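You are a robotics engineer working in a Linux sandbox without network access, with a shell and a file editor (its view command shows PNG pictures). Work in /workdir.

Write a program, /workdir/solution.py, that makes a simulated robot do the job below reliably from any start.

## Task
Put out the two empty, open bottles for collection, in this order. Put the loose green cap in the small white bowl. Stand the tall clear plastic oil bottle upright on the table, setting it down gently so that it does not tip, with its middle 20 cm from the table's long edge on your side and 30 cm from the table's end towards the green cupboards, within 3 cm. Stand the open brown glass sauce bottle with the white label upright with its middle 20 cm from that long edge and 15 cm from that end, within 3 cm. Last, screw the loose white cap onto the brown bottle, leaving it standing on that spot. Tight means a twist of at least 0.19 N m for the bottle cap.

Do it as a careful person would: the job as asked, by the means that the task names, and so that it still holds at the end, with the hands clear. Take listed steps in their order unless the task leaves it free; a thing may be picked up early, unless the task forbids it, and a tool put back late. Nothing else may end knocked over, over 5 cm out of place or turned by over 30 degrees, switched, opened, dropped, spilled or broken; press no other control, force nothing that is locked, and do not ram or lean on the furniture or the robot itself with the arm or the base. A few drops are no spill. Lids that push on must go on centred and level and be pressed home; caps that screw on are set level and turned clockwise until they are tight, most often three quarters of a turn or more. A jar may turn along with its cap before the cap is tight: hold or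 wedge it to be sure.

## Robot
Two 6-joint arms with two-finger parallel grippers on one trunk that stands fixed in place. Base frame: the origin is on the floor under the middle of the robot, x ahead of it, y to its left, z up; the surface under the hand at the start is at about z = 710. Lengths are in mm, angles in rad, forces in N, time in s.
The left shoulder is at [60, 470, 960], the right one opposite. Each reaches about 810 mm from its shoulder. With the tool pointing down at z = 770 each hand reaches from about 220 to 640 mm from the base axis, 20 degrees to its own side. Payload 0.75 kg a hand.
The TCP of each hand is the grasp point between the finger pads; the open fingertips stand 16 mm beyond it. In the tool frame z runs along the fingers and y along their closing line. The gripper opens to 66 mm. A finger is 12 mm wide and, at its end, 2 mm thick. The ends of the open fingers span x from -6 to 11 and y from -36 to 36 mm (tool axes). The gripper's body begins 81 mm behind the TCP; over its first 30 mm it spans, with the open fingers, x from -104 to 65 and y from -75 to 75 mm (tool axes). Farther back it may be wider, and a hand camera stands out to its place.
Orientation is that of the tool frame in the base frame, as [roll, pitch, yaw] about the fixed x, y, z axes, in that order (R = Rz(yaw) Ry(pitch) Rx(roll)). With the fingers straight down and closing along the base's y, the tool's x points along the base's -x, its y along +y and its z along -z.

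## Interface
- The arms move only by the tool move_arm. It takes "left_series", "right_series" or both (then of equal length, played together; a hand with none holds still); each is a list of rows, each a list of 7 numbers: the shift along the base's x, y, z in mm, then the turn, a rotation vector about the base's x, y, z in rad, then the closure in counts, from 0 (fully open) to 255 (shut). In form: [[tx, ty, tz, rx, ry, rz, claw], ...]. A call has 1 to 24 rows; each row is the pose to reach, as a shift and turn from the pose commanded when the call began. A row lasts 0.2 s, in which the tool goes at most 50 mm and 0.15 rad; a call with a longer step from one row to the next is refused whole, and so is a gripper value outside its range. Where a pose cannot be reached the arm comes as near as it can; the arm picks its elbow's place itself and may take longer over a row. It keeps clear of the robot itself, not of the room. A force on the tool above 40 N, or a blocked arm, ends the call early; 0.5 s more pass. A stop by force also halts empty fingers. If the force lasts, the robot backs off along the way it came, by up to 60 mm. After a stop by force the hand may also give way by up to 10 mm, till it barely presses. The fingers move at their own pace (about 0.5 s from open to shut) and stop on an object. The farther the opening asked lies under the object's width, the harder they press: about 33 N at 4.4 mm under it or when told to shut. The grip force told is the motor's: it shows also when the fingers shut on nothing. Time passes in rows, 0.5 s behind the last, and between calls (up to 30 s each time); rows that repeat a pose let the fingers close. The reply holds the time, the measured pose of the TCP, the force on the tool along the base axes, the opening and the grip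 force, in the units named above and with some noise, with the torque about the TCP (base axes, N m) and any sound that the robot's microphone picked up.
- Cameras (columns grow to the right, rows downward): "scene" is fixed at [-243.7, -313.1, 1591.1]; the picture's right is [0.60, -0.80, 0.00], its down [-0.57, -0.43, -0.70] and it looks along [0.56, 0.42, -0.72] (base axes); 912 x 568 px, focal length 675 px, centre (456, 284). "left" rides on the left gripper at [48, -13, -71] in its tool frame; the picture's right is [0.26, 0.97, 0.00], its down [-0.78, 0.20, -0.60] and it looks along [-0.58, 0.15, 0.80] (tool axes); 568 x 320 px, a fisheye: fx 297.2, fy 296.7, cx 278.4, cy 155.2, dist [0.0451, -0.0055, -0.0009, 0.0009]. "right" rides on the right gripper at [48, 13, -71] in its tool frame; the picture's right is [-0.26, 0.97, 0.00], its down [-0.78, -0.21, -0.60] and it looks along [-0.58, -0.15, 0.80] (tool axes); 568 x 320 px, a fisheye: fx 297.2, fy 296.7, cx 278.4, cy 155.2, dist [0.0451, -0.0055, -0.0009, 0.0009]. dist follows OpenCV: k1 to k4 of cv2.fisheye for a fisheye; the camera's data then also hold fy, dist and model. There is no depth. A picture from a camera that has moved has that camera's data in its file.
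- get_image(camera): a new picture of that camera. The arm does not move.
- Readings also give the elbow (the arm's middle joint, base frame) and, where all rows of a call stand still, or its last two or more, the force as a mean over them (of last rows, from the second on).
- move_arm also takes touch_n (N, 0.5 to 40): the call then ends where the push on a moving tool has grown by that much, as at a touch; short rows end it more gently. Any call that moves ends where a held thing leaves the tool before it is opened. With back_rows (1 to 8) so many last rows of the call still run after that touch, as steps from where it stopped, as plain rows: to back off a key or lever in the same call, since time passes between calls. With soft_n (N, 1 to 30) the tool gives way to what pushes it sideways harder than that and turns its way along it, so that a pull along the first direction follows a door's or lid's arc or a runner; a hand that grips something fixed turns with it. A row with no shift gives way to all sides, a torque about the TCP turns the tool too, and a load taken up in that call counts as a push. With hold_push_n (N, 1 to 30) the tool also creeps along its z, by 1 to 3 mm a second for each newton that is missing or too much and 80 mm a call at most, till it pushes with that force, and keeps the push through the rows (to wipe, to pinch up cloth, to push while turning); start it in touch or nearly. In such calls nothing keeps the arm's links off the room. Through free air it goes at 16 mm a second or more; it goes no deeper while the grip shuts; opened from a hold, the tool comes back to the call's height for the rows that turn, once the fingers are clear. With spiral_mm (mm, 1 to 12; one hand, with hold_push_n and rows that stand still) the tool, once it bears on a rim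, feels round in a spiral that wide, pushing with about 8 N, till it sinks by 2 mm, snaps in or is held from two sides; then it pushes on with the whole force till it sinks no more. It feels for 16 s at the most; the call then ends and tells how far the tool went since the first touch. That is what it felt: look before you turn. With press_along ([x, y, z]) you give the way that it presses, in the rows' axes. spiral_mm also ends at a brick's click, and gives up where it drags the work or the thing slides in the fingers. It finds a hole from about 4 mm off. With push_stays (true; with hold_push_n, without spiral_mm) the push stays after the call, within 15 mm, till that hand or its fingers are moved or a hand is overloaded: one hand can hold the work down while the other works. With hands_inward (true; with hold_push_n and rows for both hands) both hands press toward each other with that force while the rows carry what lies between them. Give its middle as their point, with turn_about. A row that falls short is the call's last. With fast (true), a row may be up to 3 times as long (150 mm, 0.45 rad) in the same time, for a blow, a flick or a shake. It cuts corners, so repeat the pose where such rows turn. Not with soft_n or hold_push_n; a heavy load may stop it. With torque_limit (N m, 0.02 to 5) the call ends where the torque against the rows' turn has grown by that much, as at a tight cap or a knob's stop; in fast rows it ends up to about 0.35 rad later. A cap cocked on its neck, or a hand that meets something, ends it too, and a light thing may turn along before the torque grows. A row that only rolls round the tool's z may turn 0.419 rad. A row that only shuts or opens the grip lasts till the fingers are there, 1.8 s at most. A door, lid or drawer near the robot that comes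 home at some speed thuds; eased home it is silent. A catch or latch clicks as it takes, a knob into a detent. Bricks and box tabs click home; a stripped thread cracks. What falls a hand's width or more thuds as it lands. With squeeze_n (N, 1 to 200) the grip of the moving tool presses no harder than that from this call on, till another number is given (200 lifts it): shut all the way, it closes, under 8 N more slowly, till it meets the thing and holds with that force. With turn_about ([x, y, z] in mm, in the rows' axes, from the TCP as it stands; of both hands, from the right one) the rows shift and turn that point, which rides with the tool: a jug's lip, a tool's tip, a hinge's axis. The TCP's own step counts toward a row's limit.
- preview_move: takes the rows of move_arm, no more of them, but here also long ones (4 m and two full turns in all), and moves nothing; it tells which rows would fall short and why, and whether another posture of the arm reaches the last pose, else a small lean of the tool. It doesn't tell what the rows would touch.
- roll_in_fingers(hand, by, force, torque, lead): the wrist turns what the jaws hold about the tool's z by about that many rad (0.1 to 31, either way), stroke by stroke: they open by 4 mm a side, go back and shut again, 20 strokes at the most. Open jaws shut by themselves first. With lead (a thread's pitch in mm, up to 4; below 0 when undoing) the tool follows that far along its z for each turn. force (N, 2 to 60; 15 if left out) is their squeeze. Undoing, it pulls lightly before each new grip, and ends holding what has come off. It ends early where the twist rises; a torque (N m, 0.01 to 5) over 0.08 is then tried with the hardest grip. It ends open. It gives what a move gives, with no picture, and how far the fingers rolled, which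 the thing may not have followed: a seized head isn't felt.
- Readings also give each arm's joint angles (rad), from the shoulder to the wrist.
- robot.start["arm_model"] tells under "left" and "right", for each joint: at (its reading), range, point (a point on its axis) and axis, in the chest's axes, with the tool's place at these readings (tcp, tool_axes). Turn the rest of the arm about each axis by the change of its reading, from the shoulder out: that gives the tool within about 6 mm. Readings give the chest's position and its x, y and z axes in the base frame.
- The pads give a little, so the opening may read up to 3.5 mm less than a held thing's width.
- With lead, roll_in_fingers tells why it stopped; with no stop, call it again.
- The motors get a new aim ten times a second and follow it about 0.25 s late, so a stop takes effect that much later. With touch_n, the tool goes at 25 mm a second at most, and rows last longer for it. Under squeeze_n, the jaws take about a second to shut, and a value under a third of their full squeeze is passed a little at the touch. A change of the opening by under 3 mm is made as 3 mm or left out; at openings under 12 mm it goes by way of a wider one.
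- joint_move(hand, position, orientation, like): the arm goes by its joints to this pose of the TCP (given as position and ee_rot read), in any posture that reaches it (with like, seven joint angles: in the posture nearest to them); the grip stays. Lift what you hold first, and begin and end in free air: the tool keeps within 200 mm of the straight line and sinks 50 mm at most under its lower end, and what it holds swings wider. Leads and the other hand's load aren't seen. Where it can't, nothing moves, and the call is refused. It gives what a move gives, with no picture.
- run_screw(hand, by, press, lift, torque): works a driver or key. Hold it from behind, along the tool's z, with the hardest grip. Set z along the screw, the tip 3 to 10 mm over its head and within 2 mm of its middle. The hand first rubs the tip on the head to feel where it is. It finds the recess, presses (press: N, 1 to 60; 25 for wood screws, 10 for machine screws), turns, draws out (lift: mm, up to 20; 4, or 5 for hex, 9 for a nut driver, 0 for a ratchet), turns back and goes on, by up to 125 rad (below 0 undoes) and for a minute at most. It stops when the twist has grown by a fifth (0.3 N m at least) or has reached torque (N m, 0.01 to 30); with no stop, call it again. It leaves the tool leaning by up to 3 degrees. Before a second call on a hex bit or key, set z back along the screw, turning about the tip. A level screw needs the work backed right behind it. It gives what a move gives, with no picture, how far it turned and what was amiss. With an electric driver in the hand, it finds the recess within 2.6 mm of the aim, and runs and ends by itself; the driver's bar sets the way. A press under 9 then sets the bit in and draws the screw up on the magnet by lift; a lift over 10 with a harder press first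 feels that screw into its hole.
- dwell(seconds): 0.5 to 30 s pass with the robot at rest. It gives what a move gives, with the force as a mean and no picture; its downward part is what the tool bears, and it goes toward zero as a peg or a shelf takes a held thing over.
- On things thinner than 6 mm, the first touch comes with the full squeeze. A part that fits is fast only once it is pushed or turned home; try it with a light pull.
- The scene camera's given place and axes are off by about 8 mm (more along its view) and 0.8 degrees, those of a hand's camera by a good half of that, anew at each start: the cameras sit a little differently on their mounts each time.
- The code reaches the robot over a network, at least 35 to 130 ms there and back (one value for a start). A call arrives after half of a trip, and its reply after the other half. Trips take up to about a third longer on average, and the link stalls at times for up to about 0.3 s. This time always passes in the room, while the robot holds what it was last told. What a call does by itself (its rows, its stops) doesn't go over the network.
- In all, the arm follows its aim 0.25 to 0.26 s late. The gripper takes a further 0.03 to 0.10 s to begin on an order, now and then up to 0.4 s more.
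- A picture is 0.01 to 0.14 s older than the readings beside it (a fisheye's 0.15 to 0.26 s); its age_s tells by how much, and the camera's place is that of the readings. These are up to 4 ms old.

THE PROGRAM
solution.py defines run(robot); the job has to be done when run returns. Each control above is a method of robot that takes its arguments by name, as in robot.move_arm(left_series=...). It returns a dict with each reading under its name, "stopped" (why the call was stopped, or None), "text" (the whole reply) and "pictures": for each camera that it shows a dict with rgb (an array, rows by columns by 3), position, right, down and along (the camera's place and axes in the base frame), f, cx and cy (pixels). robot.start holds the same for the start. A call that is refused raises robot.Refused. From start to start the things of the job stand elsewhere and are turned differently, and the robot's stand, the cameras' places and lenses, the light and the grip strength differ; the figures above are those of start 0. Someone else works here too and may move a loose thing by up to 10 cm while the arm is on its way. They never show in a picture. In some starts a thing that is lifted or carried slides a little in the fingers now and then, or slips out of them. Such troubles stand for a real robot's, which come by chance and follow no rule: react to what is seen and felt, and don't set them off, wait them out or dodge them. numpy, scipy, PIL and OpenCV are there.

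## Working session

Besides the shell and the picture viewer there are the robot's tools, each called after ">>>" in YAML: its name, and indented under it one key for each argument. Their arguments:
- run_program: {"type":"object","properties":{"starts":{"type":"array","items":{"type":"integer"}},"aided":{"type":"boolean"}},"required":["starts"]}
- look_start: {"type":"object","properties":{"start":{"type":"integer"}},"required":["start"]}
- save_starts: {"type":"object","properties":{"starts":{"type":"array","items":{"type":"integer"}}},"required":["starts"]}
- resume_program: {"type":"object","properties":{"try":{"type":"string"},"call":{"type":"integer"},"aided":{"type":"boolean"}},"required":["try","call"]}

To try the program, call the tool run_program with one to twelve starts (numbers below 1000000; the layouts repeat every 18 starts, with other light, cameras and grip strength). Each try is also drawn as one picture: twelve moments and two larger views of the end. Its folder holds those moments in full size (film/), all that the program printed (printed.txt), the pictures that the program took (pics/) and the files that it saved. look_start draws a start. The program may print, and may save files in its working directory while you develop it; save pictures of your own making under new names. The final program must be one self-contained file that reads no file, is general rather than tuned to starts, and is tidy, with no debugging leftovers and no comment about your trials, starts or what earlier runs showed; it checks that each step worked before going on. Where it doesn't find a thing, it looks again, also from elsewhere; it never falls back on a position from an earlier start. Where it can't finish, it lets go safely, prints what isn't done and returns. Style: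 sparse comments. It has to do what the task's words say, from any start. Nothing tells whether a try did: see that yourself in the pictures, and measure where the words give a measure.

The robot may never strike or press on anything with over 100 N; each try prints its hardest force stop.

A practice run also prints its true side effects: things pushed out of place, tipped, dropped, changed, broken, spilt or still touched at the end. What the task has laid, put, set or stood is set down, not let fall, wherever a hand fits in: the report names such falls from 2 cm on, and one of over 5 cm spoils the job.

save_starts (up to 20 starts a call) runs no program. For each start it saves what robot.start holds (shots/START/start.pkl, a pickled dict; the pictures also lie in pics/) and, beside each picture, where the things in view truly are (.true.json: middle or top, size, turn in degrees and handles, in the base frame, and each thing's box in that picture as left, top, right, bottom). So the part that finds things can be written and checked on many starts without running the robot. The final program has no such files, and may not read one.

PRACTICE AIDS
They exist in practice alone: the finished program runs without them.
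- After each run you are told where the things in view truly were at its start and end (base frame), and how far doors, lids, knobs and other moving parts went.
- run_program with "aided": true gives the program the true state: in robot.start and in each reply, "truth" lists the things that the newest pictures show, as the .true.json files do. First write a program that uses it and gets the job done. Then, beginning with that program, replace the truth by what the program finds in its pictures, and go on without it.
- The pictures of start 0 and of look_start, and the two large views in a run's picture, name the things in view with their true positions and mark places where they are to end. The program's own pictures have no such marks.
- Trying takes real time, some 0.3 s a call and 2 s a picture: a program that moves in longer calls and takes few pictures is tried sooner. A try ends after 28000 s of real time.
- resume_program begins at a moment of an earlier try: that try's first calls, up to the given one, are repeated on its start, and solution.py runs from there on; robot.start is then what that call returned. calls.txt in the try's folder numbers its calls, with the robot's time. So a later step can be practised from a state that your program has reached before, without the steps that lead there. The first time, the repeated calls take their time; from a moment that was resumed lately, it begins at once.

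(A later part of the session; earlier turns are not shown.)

```bash
cd /workdir/dev; cat p2_see.py
```

```text
# ---------------------------------------------------------------- finding things

def ramp(value, low, high):
    return np.clip((value - low) / (high - low), 0, 1)


def learn_wood(views):
    """The table's colour in one camera; all other colours are told relative to it."""
    patch = np.array(list(itertools.product(range(320, 520, 10), range(-180, 300, 10), [TABLE_Z])))
    colours = []
    for view in views:
        uv = view.project(patch)
        colours.append(sample(view.chroma, uv)[view.shows(uv)])
    views[0].hand.wood = np.median(np.vstack(colours), 0)


def colour_maps(view):
    """How much each pixel looks like each colour: 0 to 1 for searching, and unbounded for placing edges."""
    red, yellow = np.moveaxis(view.chroma / view.hand.wood, -1, 0).astype(np.float32)
    wood = ramp(red, 0.35, 0.65) * ramp(red, 1.9, 1.5) * ramp(yellow, 0.25, 0.5) * ramp(yellow, 2.2, 1.8)
    light = np.log(view.smooth[..., 1] + 12)
    light -= np.median(light[wood > 0.5]) if (wood > 0.5).sum() > 2000 else np.median(light)
    red_light = np.exp(light) * np.exp(view.chroma[..., 0])
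    return {
        "wood": wood * ramp(light, -1.1, -0.7),
        "white": ramp(red, 0.65, 0.4) * ramp(red, -0.7, -0.4) * ramp(yellow, 0.85, 0.55) * ramp(light, -0.75, -0.4),
        "green": ramp(red, -0.1, -0.6) * ramp(yellow, 0.1, 0.35) * ramp(yellow, 2.0, 1.5),
        "yellow": ramp(red, 0.95, 0.7) * ramp(red, -0.3, 0) * ramp(yellow, 1.3, 1.8),
        "red": ramp(red, 1.25, 1.6) * ramp(light, -0.9, -0.6),
        "brown": ramp(light, -0.35, -0.75) * ramp(red, 0.3, 0.9),
        "greener": (np.exp(light) - red_light) * 1.5,
        "bluer": np.exp(light + view.chroma[..., 1]),
        "warmer": 0.5 * (red + yellow),
        "lighter": np.exp(light),
        "darker": -np.minimum(np.exp(light), 1.2),
        "any": np.exp(light[..., None] + np.dstack([view.chroma, np.zeros_like(light)])),
    }


def around(radius, height, first=0, last=330, count=12):
    """Points on a circle as (towards the camera, sideways, up); the angles are in degrees."""
    angle = np.radians(np.linspace(first, last, count))
    return np.c_[radius * np.cos(angle), radius * np.sin(angle), np.full(count, height)]


def beside(radius, *heights):
    return np.array([[0, side * radius, height] for height in heights for side in (1, -1)])


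class Shape:
    """A round thing: its bulk as (radius, top) steps, where which colours show (or, with a minus, don't), and its edges.

    An edge is (image, radius, height, kind): "top" is the far rim of a top face, "under" and "over" are the lower and
    upper border of a band on the near side, and "side" is the outline up to a second height.
    """

    def __init__(self, name, bulk, colours, edges):
        self.name, self.bulk, self.colours, self.edges = name, np.array(bulk, float), colours, edges

    def likeness(self, view, places, z=TABLE_Z):
        """How well the picture fits the thing standing at each place, and whether it would be in view there."""
        ahead = unit(view.p[:2] - places)
        frames = np.zeros((len(places), 3, 3))
        frames[:, 0, :2], frames[:, 1, :2], frames[:, 2, 2] = ahead, ahead[:, ::-1] * [-1, 1], 1
        feet = np.c_[places, np.full(len(places), z)]
        fit, seen = np.ones(len(places)), np.ones(len(places), bool)
        for colour, points in self.colours:
            uv = view.project(feet[:, None] + points @ frames)
            shown, value = view.shows(uv), sample(view.colour(colour.strip("-")), uv)
            share = (value * shown).sum(1) / (shown.sum(1) + 1e-6)
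            fit *= 1 - share if colour.startswith("-") else share
            seen &= shown.mean(1) > 0.45
        return fit * seen, seen

    def outline(self, eye, foot, axis):
        """Edge points that can be seen from the eye, each with its edge's direction, its way out and its image."""
        front = unit(eye - foot - axis * ((eye - foot) @ axis))
        across, distance = np.cross(axis, front), (eye - foot) @ front
        for image, radius, height, kind in self.edges:
            limit = np.arccos(min(1, radius / distance))
            if kind == "top":
                angle = np.linspace(limit + 0.1, 2 * np.pi - limit - 0.1, 36)
            elif kind in ("under", "over"):
                angle = np.linspace(-0.85 * limit, 0.85 * limit, 14)
            else:
                angle, height = np.repeat([limit, -limit], 7), np.tile(np.linspace(height, kind, 7), 2)[:, None]
            radial = np.cos(angle)[:, None] * front + np.sin(angle)[:, None] * across
            upward = np.tile(axis, (len(angle), 1))
            along = np.cross(axis, radial) if isinstance(kind, str) else upward
            if kind == "top" or limit > 0.3:
                yield foot + radius * radial + height * axis, along, {"under": -upward, "over": upward}.get(kind, radial), image


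GREEN_CAP = Shape("green cap", [(18.5, 18)],
                  [("green", np.vstack([around(13, 18), around(5, 18)])),
                   ("-green", np.vstack([around(26, 18, 90, 270, 7), around(26, 0, -70, 70, 5)]))],
                  [("greener", 17.4, 17, "top"), ("greener", 17.85, 0.2, "under")])
WHITE_CAP = Shape("white cap", [(16, 24)],
                  [("white", np.vstack([around(11.5, 24), around(4, 24)])),
                   ("-white", np.vstack([around(23, 24, 90, 270, 7), around(23, 0, -70, 70, 5)]))],
                  [("bluer", 16.2, 22.1, "top"), ("bluer", 16.5, 0, "under")])
NEAR_CAP = Shape(WHITE_CAP.name, WHITE_CAP.bulk, WHITE_CAP.colours,
                 [("any", 16.2, 22.1, "top"), ("bluer", 16.5, 0, "under"), ("bluer", 16.45, 9.4, "over"),
                  ("bluer", 16.45, 13.8, "under")])
BOWL = Shape("white bowl", [(45, 45)],
             [("white", np.vstack([around(39, 45), around(28, 45)])), ("-white", around(54, 45, 70, 290))],
             [("bluer", 45, 45, "top")])
MORTAR = Shape("mortar", [(85, 140), (65, 240)],
               [("red", around(70, 135, count=24)), ("-red", around(92, 135, 80, 280))], [])
OIL = Shape("oil bottle", [(50, 205), (35, 235), (19, 273)],
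            [("yellow", np.vstack([around(36, h, -60, 60, 5) for h in (30, 60, 90)])),
             ("-yellow", beside(56, 30, 60, 90))],
            [("greener", 17.4, 256.7, "over"), ("greener", 17.4, 252.3, "under"), ("greener", 17.9, 253, 256)])
OIL_RING = Shape(OIL.name, OIL.bulk,
                 [("green", around(18, 254.5, -65, 65)), ("-green", np.vstack([beside(25, 253, 256), around(18, 245, -40, 40, 4)]))],
                 OIL.edges)
SAUCE = Shape("sauce bottle", [(42, 100), (19, 155), (16, 205)],
              [("white", np.vstack([around(13.5, h, -50, 50, 5) for h in (171, 176)])),
               ("brown", np.vstack([around(16, h, -55, 55, 5) for h in (125, 140, 155)])),
               ("-brown", beside(26, 135, 150, 165))],
              [("lighter", 13.3, 179.7, "over"), ("lighter", 13.3, 167.3, "under"), ("darker", 12.1, 184, 197),
               ("darker", 14.6, 152, 160)])
NECK_BAND = Shape(SAUCE.name, SAUCE.bulk, SAUCE.colours[:1], [("bluer", 13.3, 179.7, "over"), ("bluer", 13.3, 167.3, "under")])


def best_place(shape, views, low, high, step, z=TABLE_Z):
    """The place between two corners where most pictures show the thing, and the pictures that do."""
    places = np.array(list(itertools.product(*[np.arange(a, b + 0.1, step) for a, b in zip(low, high)])))
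    fits, seen = map(np.array, zip(*[shape.likeness(view, places, z) for view in views]))
    votes = (fits - 0.2 * seen).sum(0)
    best = votes.argmax()
    return places[best], votes[best], [view for view, fit in zip(views, fits[:, best]) if fit > 0.3]


def fit_edges(shape, views, foot, spread=(20, 20, 3), axis=UP, tips=(), reach=5.0):
    """Slide the thing, and tip it about the given axes, until its edges lie on the pictures'.

    Returns its foot, its axis and the share of the edge points that agree.
    """
    spread = np.r_[spread, [0.3] * len(tips)]
    tips = np.reshape(tips, (-1, 3))
    x = np.zeros(len(spread))
    for within in (reach, reach / 2, 1.5, 1.0):
        now_foot, now_turn = foot + x[:3], turn(x[3:] @ tips)
        marks, expected = [], 0
        for view in views:
            for points, along, outward, image in shape.outline(view.p, now_foot, now_turn @ axis):
                uv = view.project(points)
                normals = unit(view.project(points + 0.1 * along) - uv)[:, ::-1] * [1, -1]
                normals *= np.sign(((view.project(points + 0.1 * outward) - uv) * normals).sum(1))[:, None]
                pixels = max(2.0, within * view.focal[0] / np.linalg.norm(points[0] - view.p))
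                offsets, strength = edge_offsets(view.colour(image), uv, normals, pixels, falling=image != "any")
                shown = view.shows(uv) & view.shows(uv + 3 * normals)
                keep = shown & (strength > 0.06)
                expected += shown.sum()
                marks.append((view, (points[keep] - now_foot) @ now_turn, (uv + normals * offsets[:, None])[keep], normals[keep]))

        def misfit(x):
            tipped = turn(x[3:] @ tips)
            return np.concatenate([((view.project(foot + x[:3] + points @ tipped.T) - uv) * normals).sum(1)
                                   for view, points, uv, normals in marks] + [2 * x / spread])

        x = robust_fit(misfit, x, (2 * within, within, 1.0), priors=len(x))
    return foot + x[:3], turn(x[3:] @ tips) @ axis, (abs(misfit(x)[:-len(x)]) < 1.5).sum() / max(expected, 12)


def find_corner(views):
    """The table's corner on the right of the robot, and the directions along its end and its long edge."""
    def contrast(view, points, inward):
        inner, outer = view.project(points + 8 * inward), view.project(points - 8 * inward)
        shown = view.shows(inner) & view.shows(outer)
        return (sample(view.colour("wood"), inner) - sample(view.colour("wood"), outer)) * shown, shown

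    def search(positions, span, inward, along):
        points = positions[:, None, None] * inward + span[:, None] * along + TABLE_Z * UP
        steps, shown = np.sum([contrast(view, points, inward) for view in views], 0).sum(-1)
        return positions[(steps / (shown + 30)).argmax()]

    def directions(angle):
        return turn([0, 0, angle]).T[:2]

    ahead, left = directions(0)
    x = np.array([search(np.arange(60.0, 420, 3), np.arange(-150.0, 400, 10), ahead, left),
                  search(np.arange(-520.0, -60, 3), np.arange(320.0, 700, 10), left, ahead), 0])
    for reach in (10, 5, 3):
        marks = []
        for view, (k, length) in itertools.product(views, ((0, 650), (1, 450))):
            inward, along = directions(x[2])[[k, 1 - k]]
            points = np.r_[x[:2], TABLE_Z] + np.arange(10.0, length, 10)[:, None] * along
            uv = view.project(points)
            normals = unit(view.project(points + along) - uv)[:, ::-1] * [1, -1]
            normals *= np.sign(((view.project(points - inward) - uv) * normals).sum(1))[:, None]
            offsets, strength = edge_offsets(view.colour("warmer"), uv, normals, reach, falling=True)
            keep = (contrast(view, points, inward)[0] > 0.3) & (strength > 0.15) & ((view.p - points[0]) @ inward > 0)
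            marks += [(*spot[:2], k) for spot in view.on_plane(uv + normals * offsets[:, None], TABLE_Z)[keep]]
        marks = np.reshape(marks, (-1, 3))
        edge = marks[:, 2].astype(int)
        if np.bincount(edge, minlength=2).min() < 15:
            return None
        x = robust_fit(lambda x: ((marks[:, :2] - x[:2]) * directions(x[2])[edge, :2]).sum(1), x, (reach, 3, 2))
    return x[:2] - 2.0, directions(x[2])[:, :2]
```

```bash
cd /workdir/dev; sed -n 1,420p p3_job.py
```

```text
# ---------------------------------------------------------------- room to move

SAFE_Z = 1055.0
REACH = 585.0
PLATE_X, PLATE_Z = 176.0, 830.0

# The hand as balls (x, y, z, radius) in the tool's axes; a finger's y counts from its pad.
FINGER_BALLS = np.array([[3, 2, 9, 6], [4, 6, -6, 10], [4, 12, -25, 15], [4, 19, -50, 22], [4, 20, -75, 24]], float)
BODY_BALLS = np.array([[0, -50, -105, 28], [0, -20, -105, 28], [0, 20, -105, 28], [0, 50, -105, 28], [46, 0, -80, 24],
                       [-45, 0, -115, 30], [-80, 0, -108, 28], [0, 0, -150, 42], [0, 0, -200, 46]], float)


def overhead(hand, p, R):
    """The place high above, drawn in towards the shoulder as far as the reach demands."""
    top = np.r_[p[:2], max(p[2], SAFE_Z)]
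    span = top - WRIST * R[:, 2] - hand.shoulder
    excess = np.linalg.norm(span[:2]) - np.sqrt((REACH - 10) ** 2 - span[2] ** 2)
    return top - max(excess, 0) * np.r_[unit(span[:2]), 0]


def gap_between(bodies, obstacles):
    """The least gap between (x, y, bottom, radius) and (x, y, top, radius) cylinders."""
    apart = np.linalg.norm(bodies[:, None, :2] - obstacles[:, :2], axis=-1) - bodies[:, None, 3] - obstacles[:, 3]
    return np.maximum(apart, bodies[:, None, 2] - obstacles[:, 2]).min(initial=500)


def crowding(gap):
    return np.inf if gap < 2 else (max(35 - gap, 0) / 10) ** 2


def awkwardness(hand, p, R, opening, obstacles):
    """How badly a pose suits the arm: close to something, at the end of its reach, or with a straight wrist."""
    wrist = p - WRIST * R[:, 2]
    span = wrist - hand.shoulder
    reach = np.linalg.norm(span)
    if not 220 < reach < REACH + 10:
        return np.inf
    elbow = hand.shoulder + span / 2 + unit(UP - span * span[2] / reach ** 2) * np.sqrt(305 ** 2 - reach ** 2 / 4)
    fingers = FINGER_BALLS + [0, opening / 2, 0, 0]
    balls = np.vstack([fingers, fingers * [1, -1, 1, 1], BODY_BALLS])
    balls[:, :3] = p + balls[:, :3] @ R.T
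    balls = np.vstack([balls, np.c_[np.linspace(wrist, elbow, 7)[1:], np.full(6, 48)]])
    balls[:, 2] -= balls[:, 3]
    plate = np.maximum(balls[:, 0] - balls[:, 3] - PLATE_X, balls[:, 2] - PLATE_Z).min()
    bend = np.arccos(np.clip(unit(wrist - elbow) @ R[:, 2], -1, 1))
    return (crowding(min(gap_between(balls, obstacles), plate)) + (max(reach - REACH + 20, 0) / 15) ** 2
            + 12 * max(0.35 - bend, 0))


class Hold(namedtuple("Hold", "looks height point width opening leans slant gaps lift")):
    """How a thing is taken: the height on its axis that comes to a point of the tool, and the way in."""

    def tcp(self, foot, R):
        return foot + self.height * UP - R @ self.point

    def way_out(self, R):
        slant = min(self.slant, np.pi / 2 - np.arcsin(-R[2, 0]))
        return R @ [np.sin(slant), 0, -np.cos(slant)]


SIDE_LEANS = (0.6, 0.75, 0.45, 0.9, 1.05, 1.2, 1.35)
HOLDS = {
    GREEN_CAP: Hold(GREEN_CAP, 12, (3, 0, 9), 36, 62, (0, -0.25, 0.25, -0.45, 0.45), 0.3, (130, 50, 0), 54),
    WHITE_CAP: Hold(NEAR_CAP, 15, (0.5, 0, 9), 31, 58, (0, -0.25, 0.25, -0.45, 0.45), 0.3, (130, 50, 0), 20),
    OIL: Hold(OIL_RING, 262, (3, 0, 1), 30, 66, SIDE_LEANS, 0.75, (150, 95, 50, 20, 0), 20),
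    SAUCE: Hold(SAUCE, 175, (3, 0, 0), 25, 66, SIDE_LEANS, 0.75, (150, 95, 50, 20, 0), 20),
}


# ---------------------------------------------------------------- the job

THINGS = (GREEN_CAP, BOWL, OIL, SAUCE, WHITE_CAP)
SPOTS = {OIL: (200, 300), SAUCE: (200, 150)}
BOWL_FLOOR, CAP_SEAT, BOTTLE_MOUTH = 7.0, 184.0, 200.0
TIGHT = 0.22
UNWOUND, WOUND = -2.75, 2.95

# Places of the hand (x, y, heading, lean, roll) from which its camera overlooks the table.
OUTLOOKS = {
    "left": [(300, 80, -0.2, 0, 0), (330, 130, 0, -0.45, 0), (420, 200, 0, -0.35, -0.6), (380, 330, 0, -0.35, 0),
             (330, 270, -0.5, 0, 0), (350, 160, -0.3, 0.5, 0), (330, 40, -0.2, 0.55, 0), (300, 200, 0, -0.2, 1.2),
             (260, 340, 0, -0.25, 0)],
    "right": [(300, -80, 0.2, 0, 0), (330, -110, 0, -0.45, 0), (410, -180, 0, -0.33, -0.6), (370, -230, 0, -0.4, 0),
              (330, -270, 0.4, 0.1, 0), (320, -280, 0.2, 0.45, 0), (350, -140, 0.2, 0.5, 0), (300, -200, 0, -0.2, -1.2),
              (280, -130, -0.3, 0.1, 0)],
}


def unhindered(stopped):
    if stopped:
        raise Trouble(f"a move was cut short ({stopped})")


def on_table(place, height=0.0):
    return np.r_[place[:2], TABLE_Z + height]


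def apart(a, b):
    return np.linalg.norm(a[:2] - b[:2])


class Job:
    def __init__(self, robot):
        self.robot = robot
        self.hands = [Hand(robot, "left"), Hand(robot, "right")]
        self.active = self.hands[1]
        self.feet, self.spots, self.overview, self.corner = {}, {}, [], None
        self.held = self.held_foot = self.origin = self.exit = None
        self.sunk, self.turned, self.tight = 0.0, 0.0, False

    # ---- getting about

    def obstacles(self, *but):
        standing = [shape for shape in self.feet if shape not in but and not self.is_put_on(shape)]
        return np.reshape([(*self.feet[shape][:2], TABLE_Z + top, radius)
                           for shape in standing for radius, top in shape.bulk], (-1, 4))

    def rise(self, hand):
        if self.exit is not None:
            hand.move(hand.p + self.exit, speed=80)
            self.exit = None
        if hand.p[2] < SAFE_Z - 25:
            unhindered(hand.move(overhead(hand, hand.p, hand.R)))

    def park(self, hand):
        self.rise(hand)
        unhindered(hand.swing(np.array([260, hand.outward * 400, 1080]), tool_axes()))

    def travel(self, hand, p, R):
        """Go there over the top of everything, with the other hand out of the way."""
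        if self.active is not hand:
            self.park(self.active)
        self.active = hand
        self.rise(hand)
        low = p[2] < SAFE_Z - 25
        unhindered(hand.swing(overhead(hand, p, R) if low else p, R))
        if low:
            unhindered(hand.move(p, R))

    # ---- knowing where things are

    def is_put_on(self, shape):
        """Whether a cap lies in the bowl or sits on the bottle."""
        if shape is GREEN_CAP:
            return apart(self.feet[shape], self.feet[BOWL]) < 28
        return shape is WHITE_CAP and self.feet[shape][2] > TABLE_Z + 100

    def outlook(self, hand, x, y, heading, lean, roll):
        self.travel(hand, np.array([x, y, SAFE_Z - 10]), tool_axes(heading, lean, roll))
        return hand.look()

    def survey(self, offset=0):
        return [self.outlook(hand, x - offset, y + offset * hand.outward, *rest)
                for hand in self.hands for x, y, *rest in OUTLOOKS[hand.side]]

    def get_bearings(self):
        """Calibrate the arms, and find the table's corner and everything on the table."""
        for hand in self.hands:
            hand.anchor()
        views = []
        for offset in (0, 25, 50):
            views += self.survey(offset)
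            misfit = calibrate(self.hands, views)
            for hand in self.hands:
                hand.read(self.robot.dwell(seconds=0.5))
                learn_wood([view for view in views if view.hand is hand])
            for view in views:
                view.maps = view.clear = None
            self.corner = find_corner(views)
            if misfit < 1.2 and self.corner and not self.find_all(views):
                self.overview = list(zip(views, OUTLOOKS["left"] + OUTLOOKS["right"]))
                self.spots = {shape: self.corner[0] + spot @ self.corner[1] for shape, spot in SPOTS.items()}
                return
        raise Trouble("the table's corner and the things on it were not all found")

    def find(self, shape, views, low, high, height=0.0):
        place, votes, seen = best_place(shape, views, low, high, 6, TABLE_Z + height)
        if votes < 0.8 or not seen:
            return False
        foot, _, agree = fit_edges(shape, seen, on_table(place, height)) if shape.edges else (place, None, 1)
        if agree > 0.35:
            self.feet[shape] = on_table(foot, height)
        return agree > 0.35

    def find_all(self, views):
        """Search the whole table. Returns the things that were not found."""
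        table = self.corner[0], self.corner[0] + [560, 800]
        self.find(MORTAR, views, *table)
        missing = [shape for shape in THINGS if shape is not WHITE_CAP and not self.find(shape, views, *table)]
        neck = self.feet.get(SAUCE, np.zeros(2))[:2]
        if not (self.find(WHITE_CAP, views, neck - 12, neck + 12, CAP_SEAT) or self.find(WHITE_CAP, views, *table)):
            missing.append(WHITE_CAP)
        return missing

    def look_around(self, wanted):
        """Check from the best outlooks that things are still in their places, and search the table if one is not."""
        chosen = set()
        for shape in wanted:
            ring = np.vstack([around(radius, height) for radius in (20, 90) for height in (0, shape.bulk[-1, 1])])
            shown = [view.shows(view.project(self.feet[shape] + ring)).mean() + 0.1 * (view.hand is self.active)
                     for view, _ in self.overview]
            chosen.update(np.argsort(shown)[-3:])
        order = sorted(chosen, key=lambda k: (self.overview[k][0].hand is not self.active, k))
        views = [self.outlook(self.overview[k][0].hand, *self.overview[k][1]) for k in order]
        for shape in THINGS:
            foot = self.feet[shape]
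            _, votes, seen = best_place(shape, views, foot[:2] - 15, foot[:2] + 15, 3, foot[2])
            if not seen and not self.is_put_on(shape) and (shape in wanted or votes < -0.5):
                break
        else:
            return
        for offset in (0, 30):
            views += self.survey(offset)
            lost = [shape for shape in self.find_all(views) if shape in wanted and not self.is_put_on(shape)]
            if not lost:
                return
        raise Trouble(f"the {lost[0].name} was not found")

    def spot(self, shape, view, foot, within=24):
        """The foot of a thing that a close picture shows near its expected place, or None."""
        trials = [(*best_place(shape, [view], foot[:2] - within, foot[:2] + within, 3, z), z)
                  for z in foot[2] + np.arange(-9, 10, 3)]
        place, votes, seen, z = max(trials, key=lambda trial: trial[1] - 0.01 * abs(trial[3] - foot[2]))
        if not seen:
            return None
        found, _, agree = fit_edges(shape, seen, np.r_[place, z])
        return found if agree > 0.4 else None

    # ---- choosing how to hold things

    def stance(self, hand, shape, foot, lean, depth, *but):
        """The cost and the tool's axes of the best way to hold a thing there, and to come and go from that depth."""
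        hold, obstacles = HOLDS[shape], self.obstacles(shape, *but)
        azimuth = np.arctan2(*(foot - hand.shoulder)[1::-1])
        options = []
        for offset in np.arange(-2.6, 2.7, 0.2) if hold.height < 50 else np.arange(-0.8, 0.9, 0.2):
            R = tool_axes(azimuth + offset, lean)
            way = hold.tcp(foot, R) + np.linspace(0, depth, 5)[:, None] * hold.way_out(R)
            way = np.vstack([way, np.linspace(way[-1], overhead(hand, way[-1], R), 6)[1:]])
            options.append((max(awkwardness(hand, p, R, hold.opening, obstacles) for p in way) + abs(offset), R, way))
        for cost, R, way in sorted(options, key=lambda option: option[0])[:6]:
            if cost < np.inf and all(hand.posture(p, R) is not None for p in way[[0, 4, -1]]):
                return cost, R
        return np.inf, None

    def plan(self, shape, goal, *but):
        """The hand, and the tool's axes for taking the thing and for putting it at the goal."""
        hold, plans = HOLDS[shape], []
        for hand, (rank, lean) in itertools.product(self.hands, enumerate(hold.leans)):
            cost, take = self.stance(hand, shape, self.feet[shape], lean, hold.gaps[0])
            if cost < np.inf:
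                more, put = self.stance(hand, shape, goal, lean, hold.gaps[1], *but)
                plans.append((cost + more + 0.4 * rank + 0.3 * (hand is not self.active), hand, take, put))
        cost, *plan = min(plans, key=lambda plan: plan[0], default=[np.inf])
        if cost == np.inf:
            raise Trouble(f"there is no room to take the {shape.name} and put it down")
        return plan

    def route(self, hand, shape, goal, put, lift, *but):
        """Feet and tool axes along the lowest clear way to the goal."""
        start, obstacles, routes = self.foot_in(hand), self.obstacles(shape, *but), []
        spin, aside = rotvec(put @ hand.R.T), np.cross(UP, unit(goal - start))
        for extra, detour in itertools.product((0, 40, 100, 200), (0, -35, 35, -70, 70, -110, 110, -160, 160)):
            t = np.linspace(0, 1, 2 * int((apart(goal, start) + abs(detour)) / 65 + np.linalg.norm(spin) / 1.5) + 3)
            feet = [on_table(start + (goal - start) * k + aside * detour * np.sin(np.pi * k), lift + extra) for k in t]
            poses = [(foot, turn(spin * k) @ hand.R) for foot, k in zip(feet, t)]
            load = np.c_[feet, np.full(len(t), shape.bulk[0, 0])]
            cost = max(awkwardness(hand, self.tcp_for(foot, R), R, hand.opening, obstacles) for foot, R in poses)
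            cost += crowding(gap_between(load[1:-1], obstacles) + 5) + extra / 15 + abs(detour) / 60
            cost += 10 * np.any((load[1:, :2] - self.corner[0]) @ self.corner[1].T < 45)
            routes.append((cost, poses[::2]))
        cost, poses = min(routes, key=lambda route: route[0])
        if cost == np.inf:
            raise Trouble(f"there is no clear way for the {shape.name}")
        return poses

    # ---- handling things

    def foot_in(self, hand):
        return hand.p + hand.R @ self.held_foot - self.sunk * UP

    def tcp_for(self, foot, R):
        return foot + self.sunk * UP - R @ self.held_foot

    def take(self, hand, shape, R):
        """Close in on a thing, looking again at every stage, and grip it."""
        hold, foot, level = HOLDS[shape], self.feet[shape], self.feet[shape][2]
        out = hold.way_out(R)
        self.travel(hand, hold.tcp(foot, R) + hold.gaps[0] * out, R)
        hand.grip(hold.opening)
        for gap in hold.gaps[1:] + (0, 0, 0):
            foot = self.spot(hold.looks, hand.look(), foot)
            if foot is None:
                raise Trouble(f"the {shape.name} is not seen where it was")
            foot[2] = np.clip(foot[2], level - 11, level + 11)
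            self.feet[shape] = np.r_[foot[:2], level]
            miss = R.T @ (hold.tcp(foot, R) - hand.p)
            if np.all(abs(miss) < [1.5 if shape is WHITE_CAP else 2.5, 2, 2.5]):
                break
            self.exit = (hold.gaps[1] - gap) * out
            if gap or np.linalg.norm(miss) > 8:
                unhindered(hand.move(hold.tcp(foot, R) + gap * out, R, speed=100 if gap else 60))
            if not gap:
                hand.settle(hold.tcp(foot, R), R, 1.2)
        self.held_foot, self.sunk = hand.R.T @ (foot - hand.p), foot[2] - level
        hand.grip(0)
        if abs(hand.opening - hold.width) > 7:
            raise Trouble(f"the fingers did not close on the {shape.name}")
        self.held, self.origin = shape, (self.feet[shape], R, hand.twist())
        self.check_hold(hand)

    def check_hold(self, hand, stopped=None):
        """Feel and see that the thing is still in the fingers, and note how it sits there. Returns the picture."""
        shape, hold = self.held, HOLDS[self.held]
        self.feet[shape] = on_table(self.foot_in(hand))
        if hand.opening < hold.width - 8:
            self.held = None
            raise Trouble(f"the {shape.name} slipped out of the fingers")
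        unhindered(stopped)
        view = hand.look()
        foot, _, agree = fit_edges(hold.looks, [view], hand.p + hand.R @ self.held_foot, (6, 6, 6))
        if agree > 0.55:
            self.held_foot = hand.R.T @ (foot - hand.p)
        return view

    def carry(self, hand, poses, speed=90):
        for foot, R in poses:
            view = self.check_hold(hand, hand.move(self.tcp_for(foot, R), R, speed=speed))
        return view

    def lower(self, hand, foot, beyond=14):
        """Step down to where the held thing should come to rest, and on until it does. Returns its height over there."""
        target = self.tcp_for(foot, hand.R)
        if hand.p[2] - target[2] > 60:
            unhindered(hand.move(target + 40 * UP, speed=90))
        slow = 0
        while slow < 3 and hand.p[2] > target[2] - beyond:
            z = hand.p[2]
            step = np.clip((z - target[2] - 15) / 3, 2.5, 8)
            if hand.shift(np.r_[0.7 * (target - hand.p)[:2], -step], rest=0, slack=0.7):
                break
            slow = slow + 1 if z - hand.p[2] < 0.7 else 0
        return hand.p[2] - target[2]

    def release(self, hand, level=0.0, wide=True):
        """Let go without pressing, draw back the way the fingers came, and look."""
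        hold = HOLDS[self.held]
        self.feet[self.held] = on_table(self.foot_in(hand), level)
        hand.strain(np.zeros(6))
        hand.grip(hold.width + 8)
        if wide:
            hand.grip(hold.opening)
        self.held = self.exit = None
        hand.move(hand.p + 95 * hold.way_out(hand.R), speed=70)
        return hand.look()

    def recover(self):
        """Set down whatever is held, where it came from if something is in the way, and get clear."""
        hand = self.active
        if self.held and self.origin is None:
            self.release(hand, CAP_SEAT)
        elif self.held:
            foot = self.foot_in(hand)
            if gap_between(np.array([[*on_table(foot), self.held.bulk[0, 0]]]), self.obstacles(self.held)) < 30:
                place, R, twist = self.origin
                hand.shift(15 * UP)
                hand.twist_to(twist)
                foot = np.r_[place[:2], self.foot_in(hand)[2]]
                hand.move(self.tcp_for(foot, R), R, speed=90)
            self.lower(hand, on_table(foot))
            self.release(hand)
        elif hand.opening < 50:
            hand.grip(56)
        self.rise(hand)

    # ---- the steps

    def cap_into_bowl(self):
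        lift = HOLDS[GREEN_CAP].lift
        hand, take, put = self.plan(GREEN_CAP, on_table(self.feet[BOWL], BOWL_FLOOR), BOWL)
        self.take(hand, GREEN_CAP, take)
        view = self.carry(hand, self.route(hand, GREEN_CAP, self.feet[BOWL], put, lift, BOWL))
        for _ in range(3):
            bowl = self.spot(BOWL, view, self.feet[BOWL])
            if bowl is None:
                raise Trouble("the white bowl is not seen where it was")
            self.feet[BOWL] = on_table(bowl)
            if apart(bowl, self.feet[GREEN_CAP]) < 6:
                break
            view = self.carry(hand, [(on_table(bowl, lift), put)])
        self.lower(hand, on_table(self.feet[BOWL], BOWL_FLOOR))
        view = self.release(hand, wide=False)
        cap = self.spot(GREEN_CAP, view, on_table(self.feet[GREEN_CAP], BOWL_FLOOR))
        if cap is None:
            self.feet[GREEN_CAP] = self.origin[0]
            raise Trouble("the green cap is not seen in the bowl")
        self.feet[GREEN_CAP] = on_table(cap)

    def stand(self, shape):
        hold, goal = HOLDS[shape], on_table(self.spots[shape])
        hand, take, put = self.plan(shape, goal)
        self.take(hand, shape, take)
        self.carry(hand, self.route(hand, shape, goal, put, hold.lift))
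        self.lower(hand, goal)
        foot = self.spot(hold.looks, self.release(hand), self.feet[shape])
        if foot is None:
            raise Trouble(f"the {shape.name} is not seen standing on its spot")
        self.feet[shape] = on_table(foot)

    def screw_on(self):
        hand = min(self.hands, key=lambda hand: apart(hand.shoulder, self.feet[SAUCE]))
        if self.is_put_on(WHITE_CAP):
            self.feet[WHITE_CAP] = on_table(self.feet[SAUCE], CAP_SEAT)
            azimuth = np.arctan2(*(self.feet[SAUCE] - hand.shoulder)[1::-1])
            self.take(hand, WHITE_CAP, tool_axes(azimuth - UNWOUND))
        else:
            cost, take = self.stance(hand, WHITE_CAP, self.feet[WHITE_CAP], 0, HOLDS[WHITE_CAP].gaps[0])
            if cost == np.inf:
```

```bash
cd /workdir/dev; sed -n 420,520p p3_job.py; cat devlog.py devjob.py off.py v3.py mk.sh
```

```text
            if cost == np.inf:
                raise Trouble("there is no room to take the white cap")
            self.take(hand, WHITE_CAP, take)
            self.seat_cap(hand, take)
        self.origin = None
        tight = self.tighten(hand)
        view = self.release(hand, CAP_SEAT)
        cap = self.spot(NEAR_CAP, view, self.feet[WHITE_CAP])
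        if cap is None:
            self.feet[WHITE_CAP] = on_table(self.feet[SAUCE])
            raise Trouble("the white cap is not seen on the bottle")
        self.feet[SAUCE], self.tight = on_table(cap), tight

    def find_neck(self, view, within):
        """Place the sauce bottle by the white band that shows beyond the held cap."""
        foot, steps = self.feet[SAUCE] + self.sunk * UP, np.arange(-within, within + 1, 6)
        fits = [fit_edges(NECK_BAND, [view], foot + [x, y, 0], (10, 10, 0.3), reach=4) for x in steps for y in steps]
        foot, _, agree = max(fits, key=lambda fit: fit[2])
        if agree < (0.6 if within else 0.3):
            raise Trouble("the sauce bottle is not seen where it was")
        self.feet[SAUCE] = on_table(foot)

    def seat_cap(self, hand, R):
        """Bring the held cap over the bottle, unwind the wrist, and let the cap down over the mouth."""
        def over_mouth(height):
            return on_table(self.feet[SAUCE], BOTTLE_MOUTH + height)

        start = self.feet[WHITE_CAP]
        view = self.carry(hand, [(on_table(start, 20), R), (on_table(start, BOTTLE_MOUTH + 40), R), (over_mouth(40), R)])
        self.find_neck(view, 12)
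        hand.anchor()
        R = R @ turn([0, 0, UNWOUND - hand.twist()])
        self.check_hold(hand, hand.twist_to(UNWOUND))
        for nudge in ((0, 0, 0), (0, 0, 0), (2, 0, 0), (-2, 0, 0), (0, 2, 0), (0, -2, 0)):
            for height in (24, 11):
                hand.settle(self.tcp_for(over_mouth(height), R), R, 2.5, tries=4)
                self.find_neck(self.check_hold(hand), 0)
            if self.lower(hand, on_table(self.feet[SAUCE] + nudge, CAP_SEAT)) < 7:
                self.turned = 0.0
                return
            self.check_hold(hand, hand.shift(25 * UP, speed=50))
        raise Trouble("the white cap did not go over the bottle's mouth")

    def tighten(self, hand):
        """Turn the cap while pressing hard enough to keep the bottle from turning. Returns whether it came tight."""
        stops = 0
        while stops < 2 and hand.twist() < WOUND - 0.3:
            before, loose = hand.twist(), self.turned < 3.3 and not stops
            hand.lean_on(18 if loose else 31)
            step = 0.2 if loose else 0.1
            angles = np.arange(step, min(1.25 if loose else 1.9, WOUND - before), step)
            stopped = hand.play([(hand.aim_p, hand.aim_R @ turn([0, 0, angle])) for angle in angles], torque_limit=TIGHT)
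            gained = hand.twist() - before
            self.turned += gained
            if stopped and "torque" in stopped:
                stops = stops + 1 if gained < 0.45 else 1
            else:
                unhindered(stopped)
                stops = 0
        return stops == 2

    def undone(self):
        """The steps still to do, each with its words, its action and the things it needs."""
        def stands(shape):
            return bool(self.spots) and apart(self.feet[shape], self.spots[shape]) < 20

        steps = [(bool(self.spots) and self.is_put_on(GREEN_CAP), "put the green cap in the bowl",
                  self.cap_into_bowl, (GREEN_CAP, BOWL)),
                 (stands(OIL), "stand the oil bottle on its spot", lambda: self.stand(OIL), (OIL,)),
                 (stands(SAUCE), "stand the sauce bottle on its spot", lambda: self.stand(SAUCE), (SAUCE,)),
                 (self.tight, "screw the white cap tight", self.screw_on, (WHITE_CAP, SAUCE))]
        return [step for done, *step in steps if not done]

    def work(self):
        self.get_bearings()
        for _ in range(14):
            if not self.undone():
                break
            _, action, wanted = self.undone()[0]
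            try:
                action()
                wanted = self.undone()[0][2] if self.undone() else (BOWL, OIL, SAUCE)
            except (Trouble, self.robot.Refused) as trouble:
                print(f"Trouble: {trouble}.")
                self.recover()
            self.look_around(wanted)


def run(robot):
    job = Job(robot)
    try:
        job.work()
    except (Trouble, robot.Refused) as trouble:
        print(f"Stopping: {trouble}.")
    try:
        job.recover()
        job.park(job.active)
    except (Trouble, robot.Refused) as trouble:
        print(f"The hand could not be parked: {trouble}.")
    undone = [words for words, *_ in job.undone()]
    print("Not done: " + "; ".join(undone) + "." if undone else "All steps are done.")


# ======== dev only
import pickle, time
np.set_printoptions(precision=1, suppress=True, linewidth=170)
DEV = dict(views=[], truth=None, f=None, robot=None, t=0)
def note(*a):
    if DEV['f'] is None: DEV['f'] = open('notes.txt', 'w')
    print('%6.1f' % DEV['t'], *a, file=DEV['f'], flush=True)
_look, _read = Hand.look, Hand.read
def _dev_look(self):
    r = self.robot.get_image(camera=self.side)
    pic = r['pictures'][self.side]
    DEV['views'].append(dict(side=self.side, pic=pic, q=self.q, opening=self.opening, truth=r.get('truth'), t=DEV['t'],
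                             je=self.joint_error.copy(), me=self.mount_error.copy(), n=self.robot._n))
    if r.get('truth'): DEV['truth'].update({t['name']: t for t in r['truth']})
    return View(self, pic)
def _dev_read(self, reply):
    DEV['t'] = reply['time']; DEV['reply'] = reply
    if DEV['truth'] is None: DEV['truth'] = {}
    if reply.get('truth'): DEV['truth'].update({t['name']: t for t in reply['truth']})
    if reply.get('stopped'): note('STOPPED', self.side, reply['stopped'])
    extra = [l for l in reply['text'].split('\n') if not l.startswith(('left_', 'right_', 'time', 'chest', 'left joints', 'right joints', 'stops so far', 'stopped in'))]
    if extra: note('TEXT', extra)
    return _read(self, reply)
Hand.look, Hand.read = _dev_look, _dev_read
def dump(robot):
    pickle.dump(dict(views=DEV['views'], start=dict(robot.start)), open('log.pkl', 'wb'))
def true(name): return np.array(DEV['truth'][name]['centre'])
def resume(robot, run):
    d = pickle.load(open(f'/workdir/runs/{run}/log.pkl', 'rb'))
    now = robot.start
    robot.start = d['start']
    hands = Hand(robot, 'left'), Hand(robot, 'right')
    reply = robot.dwell(seconds=0.5)
    for h in hands:
        View(h, d['start']['pictures'][h.side])
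        v = [v for v in d['views'] if v['side'] == h.side][-1]
        h.joint_error, h.mount_error = v['je'], v['me']
        h.read(reply); h.claw = 255 if reply[h.side + '_grasp_force'] > 3 else int(255 * (1 - h.opening / 66))
    return hands
def tr(*names):
    return ' '.join('%s %s y%.0f t%d' % (n[:6], np.array(DEV['truth'][n]['centre']).astype(int), DEV['truth'][n]['yaw'], DEV['truth'][n]['tilt']) for n in names)
def st(h, tag, p=None): note(tag, h.p, '' if p is None else h.p - p, 'F', h.force, 'T', (h.torque * 100).round(), 'w', h.opening, 'q6 %.3f' % h.q[5])
NAMES = {'green cap': ('lid', 9), 'white bowl': ('small bowl', 22), 'oil bottle': ('sunflower oil bottle', 136), 'sauce bottle': ('fish sauce bottle', 100), 'white cap': ('bottle cap', 12), 'mortar': ('wooden mortar', 84)}
def tfoot(shape):
    n, h = NAMES[shape.name]; t = (DEV['truth'] or {}).get(n)
    if t is None: return np.full(3, np.nan)
    return np.array(t['centre']) - [0, 0, h]
def tinfo(shape):
    t = (DEV['truth'] or {}).get(NAMES[shape.name][0])
    return '' if t is None else 'true %s yaw %.0f tilt %.0f' % (np.array(t['centre']), t['yaw'], t['tilt'])
def wrap(cls, name, after):
    f = getattr(cls, name)
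    def g(self, *a, **k):
        try: r = f(self, *a, **k)
        except Exception as e:
            if not getattr(e, 'noted', 0): e.noted = 1; note('EXC', name, repr(e), 'call', self.robot._n)
            raise
        after(self, r, *a, **k); return r
    setattr(cls, name, g)
def _feet(s): return ' | '.join('%s %s e%s' % (k.name[:7], v[:2].round(), (v - tfoot(k))[:2].round()) for k, v in s.feet.items())
wrap(Job, 'get_bearings', lambda s, r: note('BEARINGS', s.corner[0], 'yaw %.2f' % np.degrees(s.corner[1][0, 1]), _feet(s)))
wrap(Job, 'look_around', lambda s, r, w: note('AROUND', [x.name for x in w], 'call', s.robot._n, _feet(s)))
wrap(Job, 'spot', lambda s, r, shape, view, foot, *a, **k: note('  spot v%d' % (len(DEV['views']) - 1), shape.name, r, 'err', None if r is None else r - tfoot(shape), 'fit', DEV.get('agree'), tinfo(shape)))
wrap(Job, 'plan', lambda s, r, shape, goal, *b: note('PLAN', shape.name, r[0].side, 'lean %.2f' % -np.arcsin(r[1][2, 0]), 'headings %.2f %.2f' % tuple(np.arctan2(-R[0, 1], R[1, 1]) for R in r[1:])))
wrap(Job, 'route', lambda s, r, *a: note('ROUTE', [tuple(int(x) for x in f) for f, _ in r]))
wrap(Job, 'check_hold', lambda s, r, h, *a: note('  hold v%d' % (len(DEV['views']) - 1), s.held.name, 'pt', s.held_foot + HOLDS[s.held].height * h.R[2], 'w', h.opening, 'foot', h.p + h.R @ s.held_foot, 'err', h.p + h.R @ s.held_foot - tfoot(s.held), 'fit', DEV.get('agree'), tinfo(s.held)))
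wrap(Job, 'take', lambda s, r, h, shape, R: note('TOOK', shape.name, 'call', s.robot._n))
wrap(Job, 'lower', lambda s, r, h, foot: note('LOWERED %.1f' % r, h.p, 'F', h.force, 'call', s.robot._n))
wrap(Job, 'release', lambda s, r, h, *a, **k: note('RELEASED', 'call', s.robot._n))
wrap(Job, 'recover', lambda s, r: note('RECOVERED', 'call', s.robot._n))
wrap(Hand, 'lean_on', lambda s, r, n: st(s, '  lean %d' % n))
def _after_play(h, r, poses, **k):
    if 'torque_limit' in k:
        st(h, '  twist')
        if h.robot.start.get('truth'): h.look(); note('     ', tinfo(WHITE_CAP), tinfo(SAUCE))
wrap(Hand, 'play', _after_play)
wrap(Job, 'find_neck', lambda s, r, v, w: note('  neck', s.feet[SAUCE][:2], 'fit', DEV.get('agree'), 'cap-neck', (s.foot_in(s.active) - s.feet[SAUCE]), 'true', tfoot(WHITE_CAP) - tfoot(SAUCE)))
wrap(Job, 'find_all', lambda s, r, v: note('FIND_ALL missing', [x.name for x in r]))
_fit = fit_edges
def fit_edges(*a, **k):
    r = _fit(*a, **k); DEV['agree'] = round(float(r[2]), 2); return r
_calibrate = calibrate
def calibrate(hands, views):
    r = _calibrate(hands, views); note('misfit %.2f' % r); return r
_run = run
def run(robot):
    try: _run(robot)
    finally: note('END call', robot._n, 'cpu %.0f' % time.process_time()); dump(robot)
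import pickle,glob,os,sys
exec(open('/workdir/dev/p1_core.py').read())
for _p in ('p2_see.py','p3_job.py'):
    if os.path.exists('/workdir/dev/'+_p): exec(open('/workdir/dev/'+_p).read())
np.set_printoptions(precision=1,suppress=True,linewidth=170)
class Fake: pass
def load(run,ncal=18,recal=False):
    d=pickle.load(open(f'/workdir/runs/{run}/log.pkl','rb')); rb=Fake(); rb.start=d['start']
    H={s:Hand(rb,s) for s in ('left','right')}
    for s in H: View(H[s],rb.start['pictures'][s])
    V=[]
    for v in d['views']:
        h=H[v['side']]; h.q=v['q']; h.opening=v['opening']; w=View(h,v['pic']); w.truth={t['name']:t for t in v['truth'] or []}; w.t=v['t']; w.n=v['n']; V.append(w)
    cache=f'/workdir/runs/{run}/cal.pkl'
    last={v['side']:v for v in d['views']}
    if not recal and all(np.any(v['je']) for v in last.values()) and len(last)==2:
        for s in H: H[s].joint_error,H[s].mount_error=last[s]['je'],last[s]['me']
    elif os.path.exists(cache) and not recal:
        for s,(a,b) in pickle.load(open(cache,'rb')).items(): H[s].joint_error,H[s].mount_error=a,b
    else:
        print('misfit',calibrate(list(H.values()),V[:ncal])); pickle.dump({s:(h.joint_error,h.mount_error) for s,h in H.items()},open(cache,'wb'))
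    for v in V: v.place()
    T={t['name']:np.array(t.get('centre',t.get('top'))) for t in d['start'].get('truth') or []}
    return H,V,T
def circle(c,r,z,n=40):
    a=np.linspace(0,2*np.pi,n); return np.c_[c[0]+r*np.cos(a),c[1]+r*np.sin(a),np.full(n,z)]
def draw(im,uv,col,k=1):
    cv2.polylines(im,[(((uv+.5)*k-.5)*16).astype(np.int32)],False,col,1,cv2.LINE_AA,4)
def tile(ims,cols,path='/tmp/a.png',k=1):
    ims=list(ims)+[np.zeros_like(ims[0])]*(-len(ims)%cols)
    W=np.vstack([np.hstack(ims[i:i+cols]) for i in range(0,len(ims),cols)])
    cv2.imwrite(path,cv2.resize(W,None,fx=k,fy=k,interpolation=cv2.INTER_AREA)[...,::-1])
def scatter(x,y,title='',c=None,w=280,h=220,line=False):
    im=np.full((h,w,3),255,np.uint8); x=np.asarray(x,float); y=np.asarray(y,float)
    x0,x1,y0,y1=x.min(),x.max()+1e-9,y.min(),y.max()+1e-9
    X=lambda v:(10+(v-x0)/(x1-x0)*(w-20)); Y=lambda v:(h-25-(v-y0)/(y1-y0)*(h-50))
    if x0<0<x1: cv2.line(im,(int(X(0)),20),(int(X(0)),h-20),(200,200,200))
    if y0<0<y1: cv2.line(im,(0,int(Y(0))),(w,int(Y(0))),(200,200,200))
    for i in range(len(x)):
        t=i/len(x) if c is None else c[i]
        cv2.circle(im,(int(X(x[i])),int(Y(y[i]))),2,(int(255*t),60,int(255*(1-t))),-1)
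    cv2.putText(im,title,(3,13),0,.42,(0,0,0)); cv2.putText(im,'x %.3g..%.3g y %.3g..%.3g'%(x0,x1,y0,y1),(3,h-6),0,.42,(0,0,0))
    cv2.rectangle(im,(0,0),(w-1,h-1),(0,0,0)); return im
from off import *
ims=[]
for run,idx in eval(sys.argv[1]):
    H,V,T=load(run)
    for i in idx:
        im=V[i].rgb.copy(); cv2.putText(im,f'{run[-2:]} v{i} t{V[i].t:.0f}',(4,16),0,.55,(0,255,255),2); ims.append(im)
tile(ims,int(sys.argv[2]),k=float(sys.argv[3]))
#!/bin/sh
cd /workdir/dev; cat p1_core.py p2_see.py p3_job.py devlog.py devjob.py "$@" > ../solution.py; python -c "import ast;ast.parse(open('/workdir/solution.py').read())"
```

```bash
cd /workdir; ls runs | tail -20; cut -c1-200 runs/020_start5/notes.txt | sed -n 1,200p | tail -60
```

```text
018_start20
018_start21
018_start22
018_start23
018_start24
018_start25
018_start26
018_start27
019_start0
019_start1
019_start2
019_start3
020_start0
020_start1
020_start2
020_start4
020_start5
020_start6
020_start7
020_start8
 209.9 TEXT ['head pan, tilt: [0.262, 0.838]']
 213.1 TEXT ['head pan, tilt: [0.262, 0.838]']
 213.1 AROUND ['sauce bottle'] call 150 mortar [609. 297.] e[-1. -3.] | green c [372. 306.] e[-1. -3.] | white b [366. 307.] e[-4. -2.] | oil bot [401.  47.] e[-2. -5.] | sauce b [ 615. -144.] e[-5. -
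 213.1 PLAN sauce bottle right lean 0.60 headings 0.53 1.03
 217.4 TEXT ['head pan, tilt: [0.262, 0.838]']
 219.7 TEXT ['head pan, tilt: [0.262, 0.838]']
 220.9 TEXT ['head pan, tilt: [0.262, 0.838]']
 220.9   spot v45 sauce bottle [ 616.5 -143.9  709.7] err [-3.5 -2.9 -0.3] fit 1.0 true [ 620. -141.  810.] yaw -28 tilt 0
 223.0 TEXT ['head pan, tilt: [0.262, 0.838]']
 223.0   spot v46 sauce bottle [ 614.  -144.6  710.7] err [-6.  -3.6  0.7] fit 0.96 true [ 620. -141.  810.] yaw -28 tilt 0
 224.8 TEXT ['head pan, tilt: [0.262, 0.838]']
 224.8   spot v47 sauce bottle [ 614.2 -144.5  710.5] err [-5.8 -3.5  0.5] fit 0.93 true [ 620. -141.  810.] yaw -28 tilt 0
 226.4 TEXT ['head pan, tilt: [0.262, 0.838]']
 226.4   spot v48 sauce bottle [ 614.7 -143.7  710.6] err [-5.3 -2.7  0.6] fit 0.93 true [ 620. -141.  810.] yaw -28 tilt 0
 228.1 TEXT ['head pan, tilt: [0.262, 0.838]']
 229.2 TEXT ['head pan, tilt: [0.262, 0.838]']
 230.2 TEXT ['head pan, tilt: [0.262, 0.838]']
 231.3 TEXT ['head pan, tilt: [0.262, 0.838]']
 232.4 TEXT ['head pan, tilt: [0.262, 0.838]']
 233.4 TEXT ['head pan, tilt: [0.262, 0.838]']
 234.5 TEXT ['head pan, tilt: [0.262, 0.838]']
 235.6 TEXT ['head pan, tilt: [0.262, 0.838]']
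 236.6 TEXT ['head pan, tilt: [0.262, 0.838]']
 237.7 TEXT ['head pan, tilt: [0.262, 0.838]']
 238.8 TEXT ['head pan, tilt: [0.262, 0.838]']
 238.8   spot v49 sauce bottle [ 615.3 -143.7  710.3] err [-4.7 -2.7  0.3] fit 0.86 true [ 620. -141.  810.] yaw -28 tilt 0
 240.4 TEXT ['head pan, tilt: [0.262, 0.838]']
 240.4   hold v50 sauce bottle pt [ 2.3 -0.2  0.5] w 27.8 foot [ 616.4 -143.2  710.2] err [-3.6 -2.2  0.2] fit 0.86 true [ 620. -141.  810.] yaw -28 tilt 0
 240.4 TOOK sauce bottle call 174
 240.4 ROUTE [(616, -143, 730), (561, -132, 730), (506, -122, 730), (451, -111, 730), (396, -101, 730)]
 241.8 TEXT ['head pan, tilt: [0.262, 0.838]']
 241.8   hold v51 sauce bottle pt [ 1.9 -0.2  0. ] w 27.8 foot [ 615.3 -143.3  721. ] err [-3.7 -2.3  1. ] fit 0.86 true [ 619. -141.  820.] yaw -28 tilt 1
 244.1 TEXT ['head pan, tilt: [0.262, 0.838]']
 244.1   hold v52 sauce bottle pt [ 2.7  0.2 -0. ] w 27.8 foot [ 556.  -134.6  730.3] err [-6.  -2.6  0.3] fit 0.78 true [ 562. -132.  830.] yaw -21 tilt 1
 246.2 TEXT ['head pan, tilt: [0.262, 0.838]']
 246.2   hold v53 sauce bottle pt [ 2.5 -0.1  0.2] w 27.8 foot [ 505.4 -122.6  733. ] err [-5.6 -2.6 -0. ] fit 0.69 true [ 511. -120.  833.] yaw -14 tilt 1
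 248.2 TEXT ['head pan, tilt: [0.262, 0.838]']
 248.2   hold v54 sauce bottle pt [ 2.3 -0.4  0.2] w 27.8 foot [ 452.9 -107.9  731.7] err [-5.1 -1.9 -0.3] fit 0.65 true [ 458. -106.  832.] yaw -6 tilt 1
 250.3 TEXT ['head pan, tilt: [0.262, 0.838]']
 250.3   hold v55 sauce bottle pt [ 2.3 -0.1  0.1] w 27.5 foot [ 397.6 -102.4  731.5] err [-4.4 -1.4 -0.5] fit 0.63 true [ 402. -101.  832.] yaw 1 tilt 1
 251.4 TEXT ['head pan, tilt: [0.262, 0.838]']
 252.2 TEXT ['head pan, tilt: [0.262, 0.838]']
 253.0 TEXT ['head pan, tilt: [0.262, 0.838]']
 253.9 TEXT ['head pan, tilt: [0.262, 0.838]']
 254.8 TEXT ['head pan, tilt: [0.262, 0.838]']
 255.6 TEXT ['head pan, tilt: [0.262, 0.838]']
 256.4 TEXT ['head pan, tilt: [0.262, 0.838]']
 257.3 TEXT ['head pan, tilt: [0.262, 0.838]']
 258.1 TEXT ['head pan, tilt: [0.262, 0.838]']
 259.0 TEXT ['head pan, tilt: [0.262, 0.838]']
 259.9 TEXT ['head pan, tilt: [0.262, 0.838]']
 260.8 TEXT ['head pan, tilt: [0.262, 0.838]']
 261.6 TEXT ['head pan, tilt: [0.262, 0.838]']
 262.4 TEXT ['head pan, tilt: [0.262, 0.838]']
 262.4 LOWERED -0.3 [400.2 -97.9 886.5] F [10.4  6.7 10.7] call 198
 264.1 TEXT ['head pan, tilt: [0.262, 0.838]']
 266.4 TEXT ['head pan, tilt: [0.262, 0.838]']
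 267.8 TEXT ['head pan, tilt: [0.262, 0.838]']
 270.9 TEXT ['head pan, tilt: [0.262, 0.838]']
 270.9 RELEASED call 203
```

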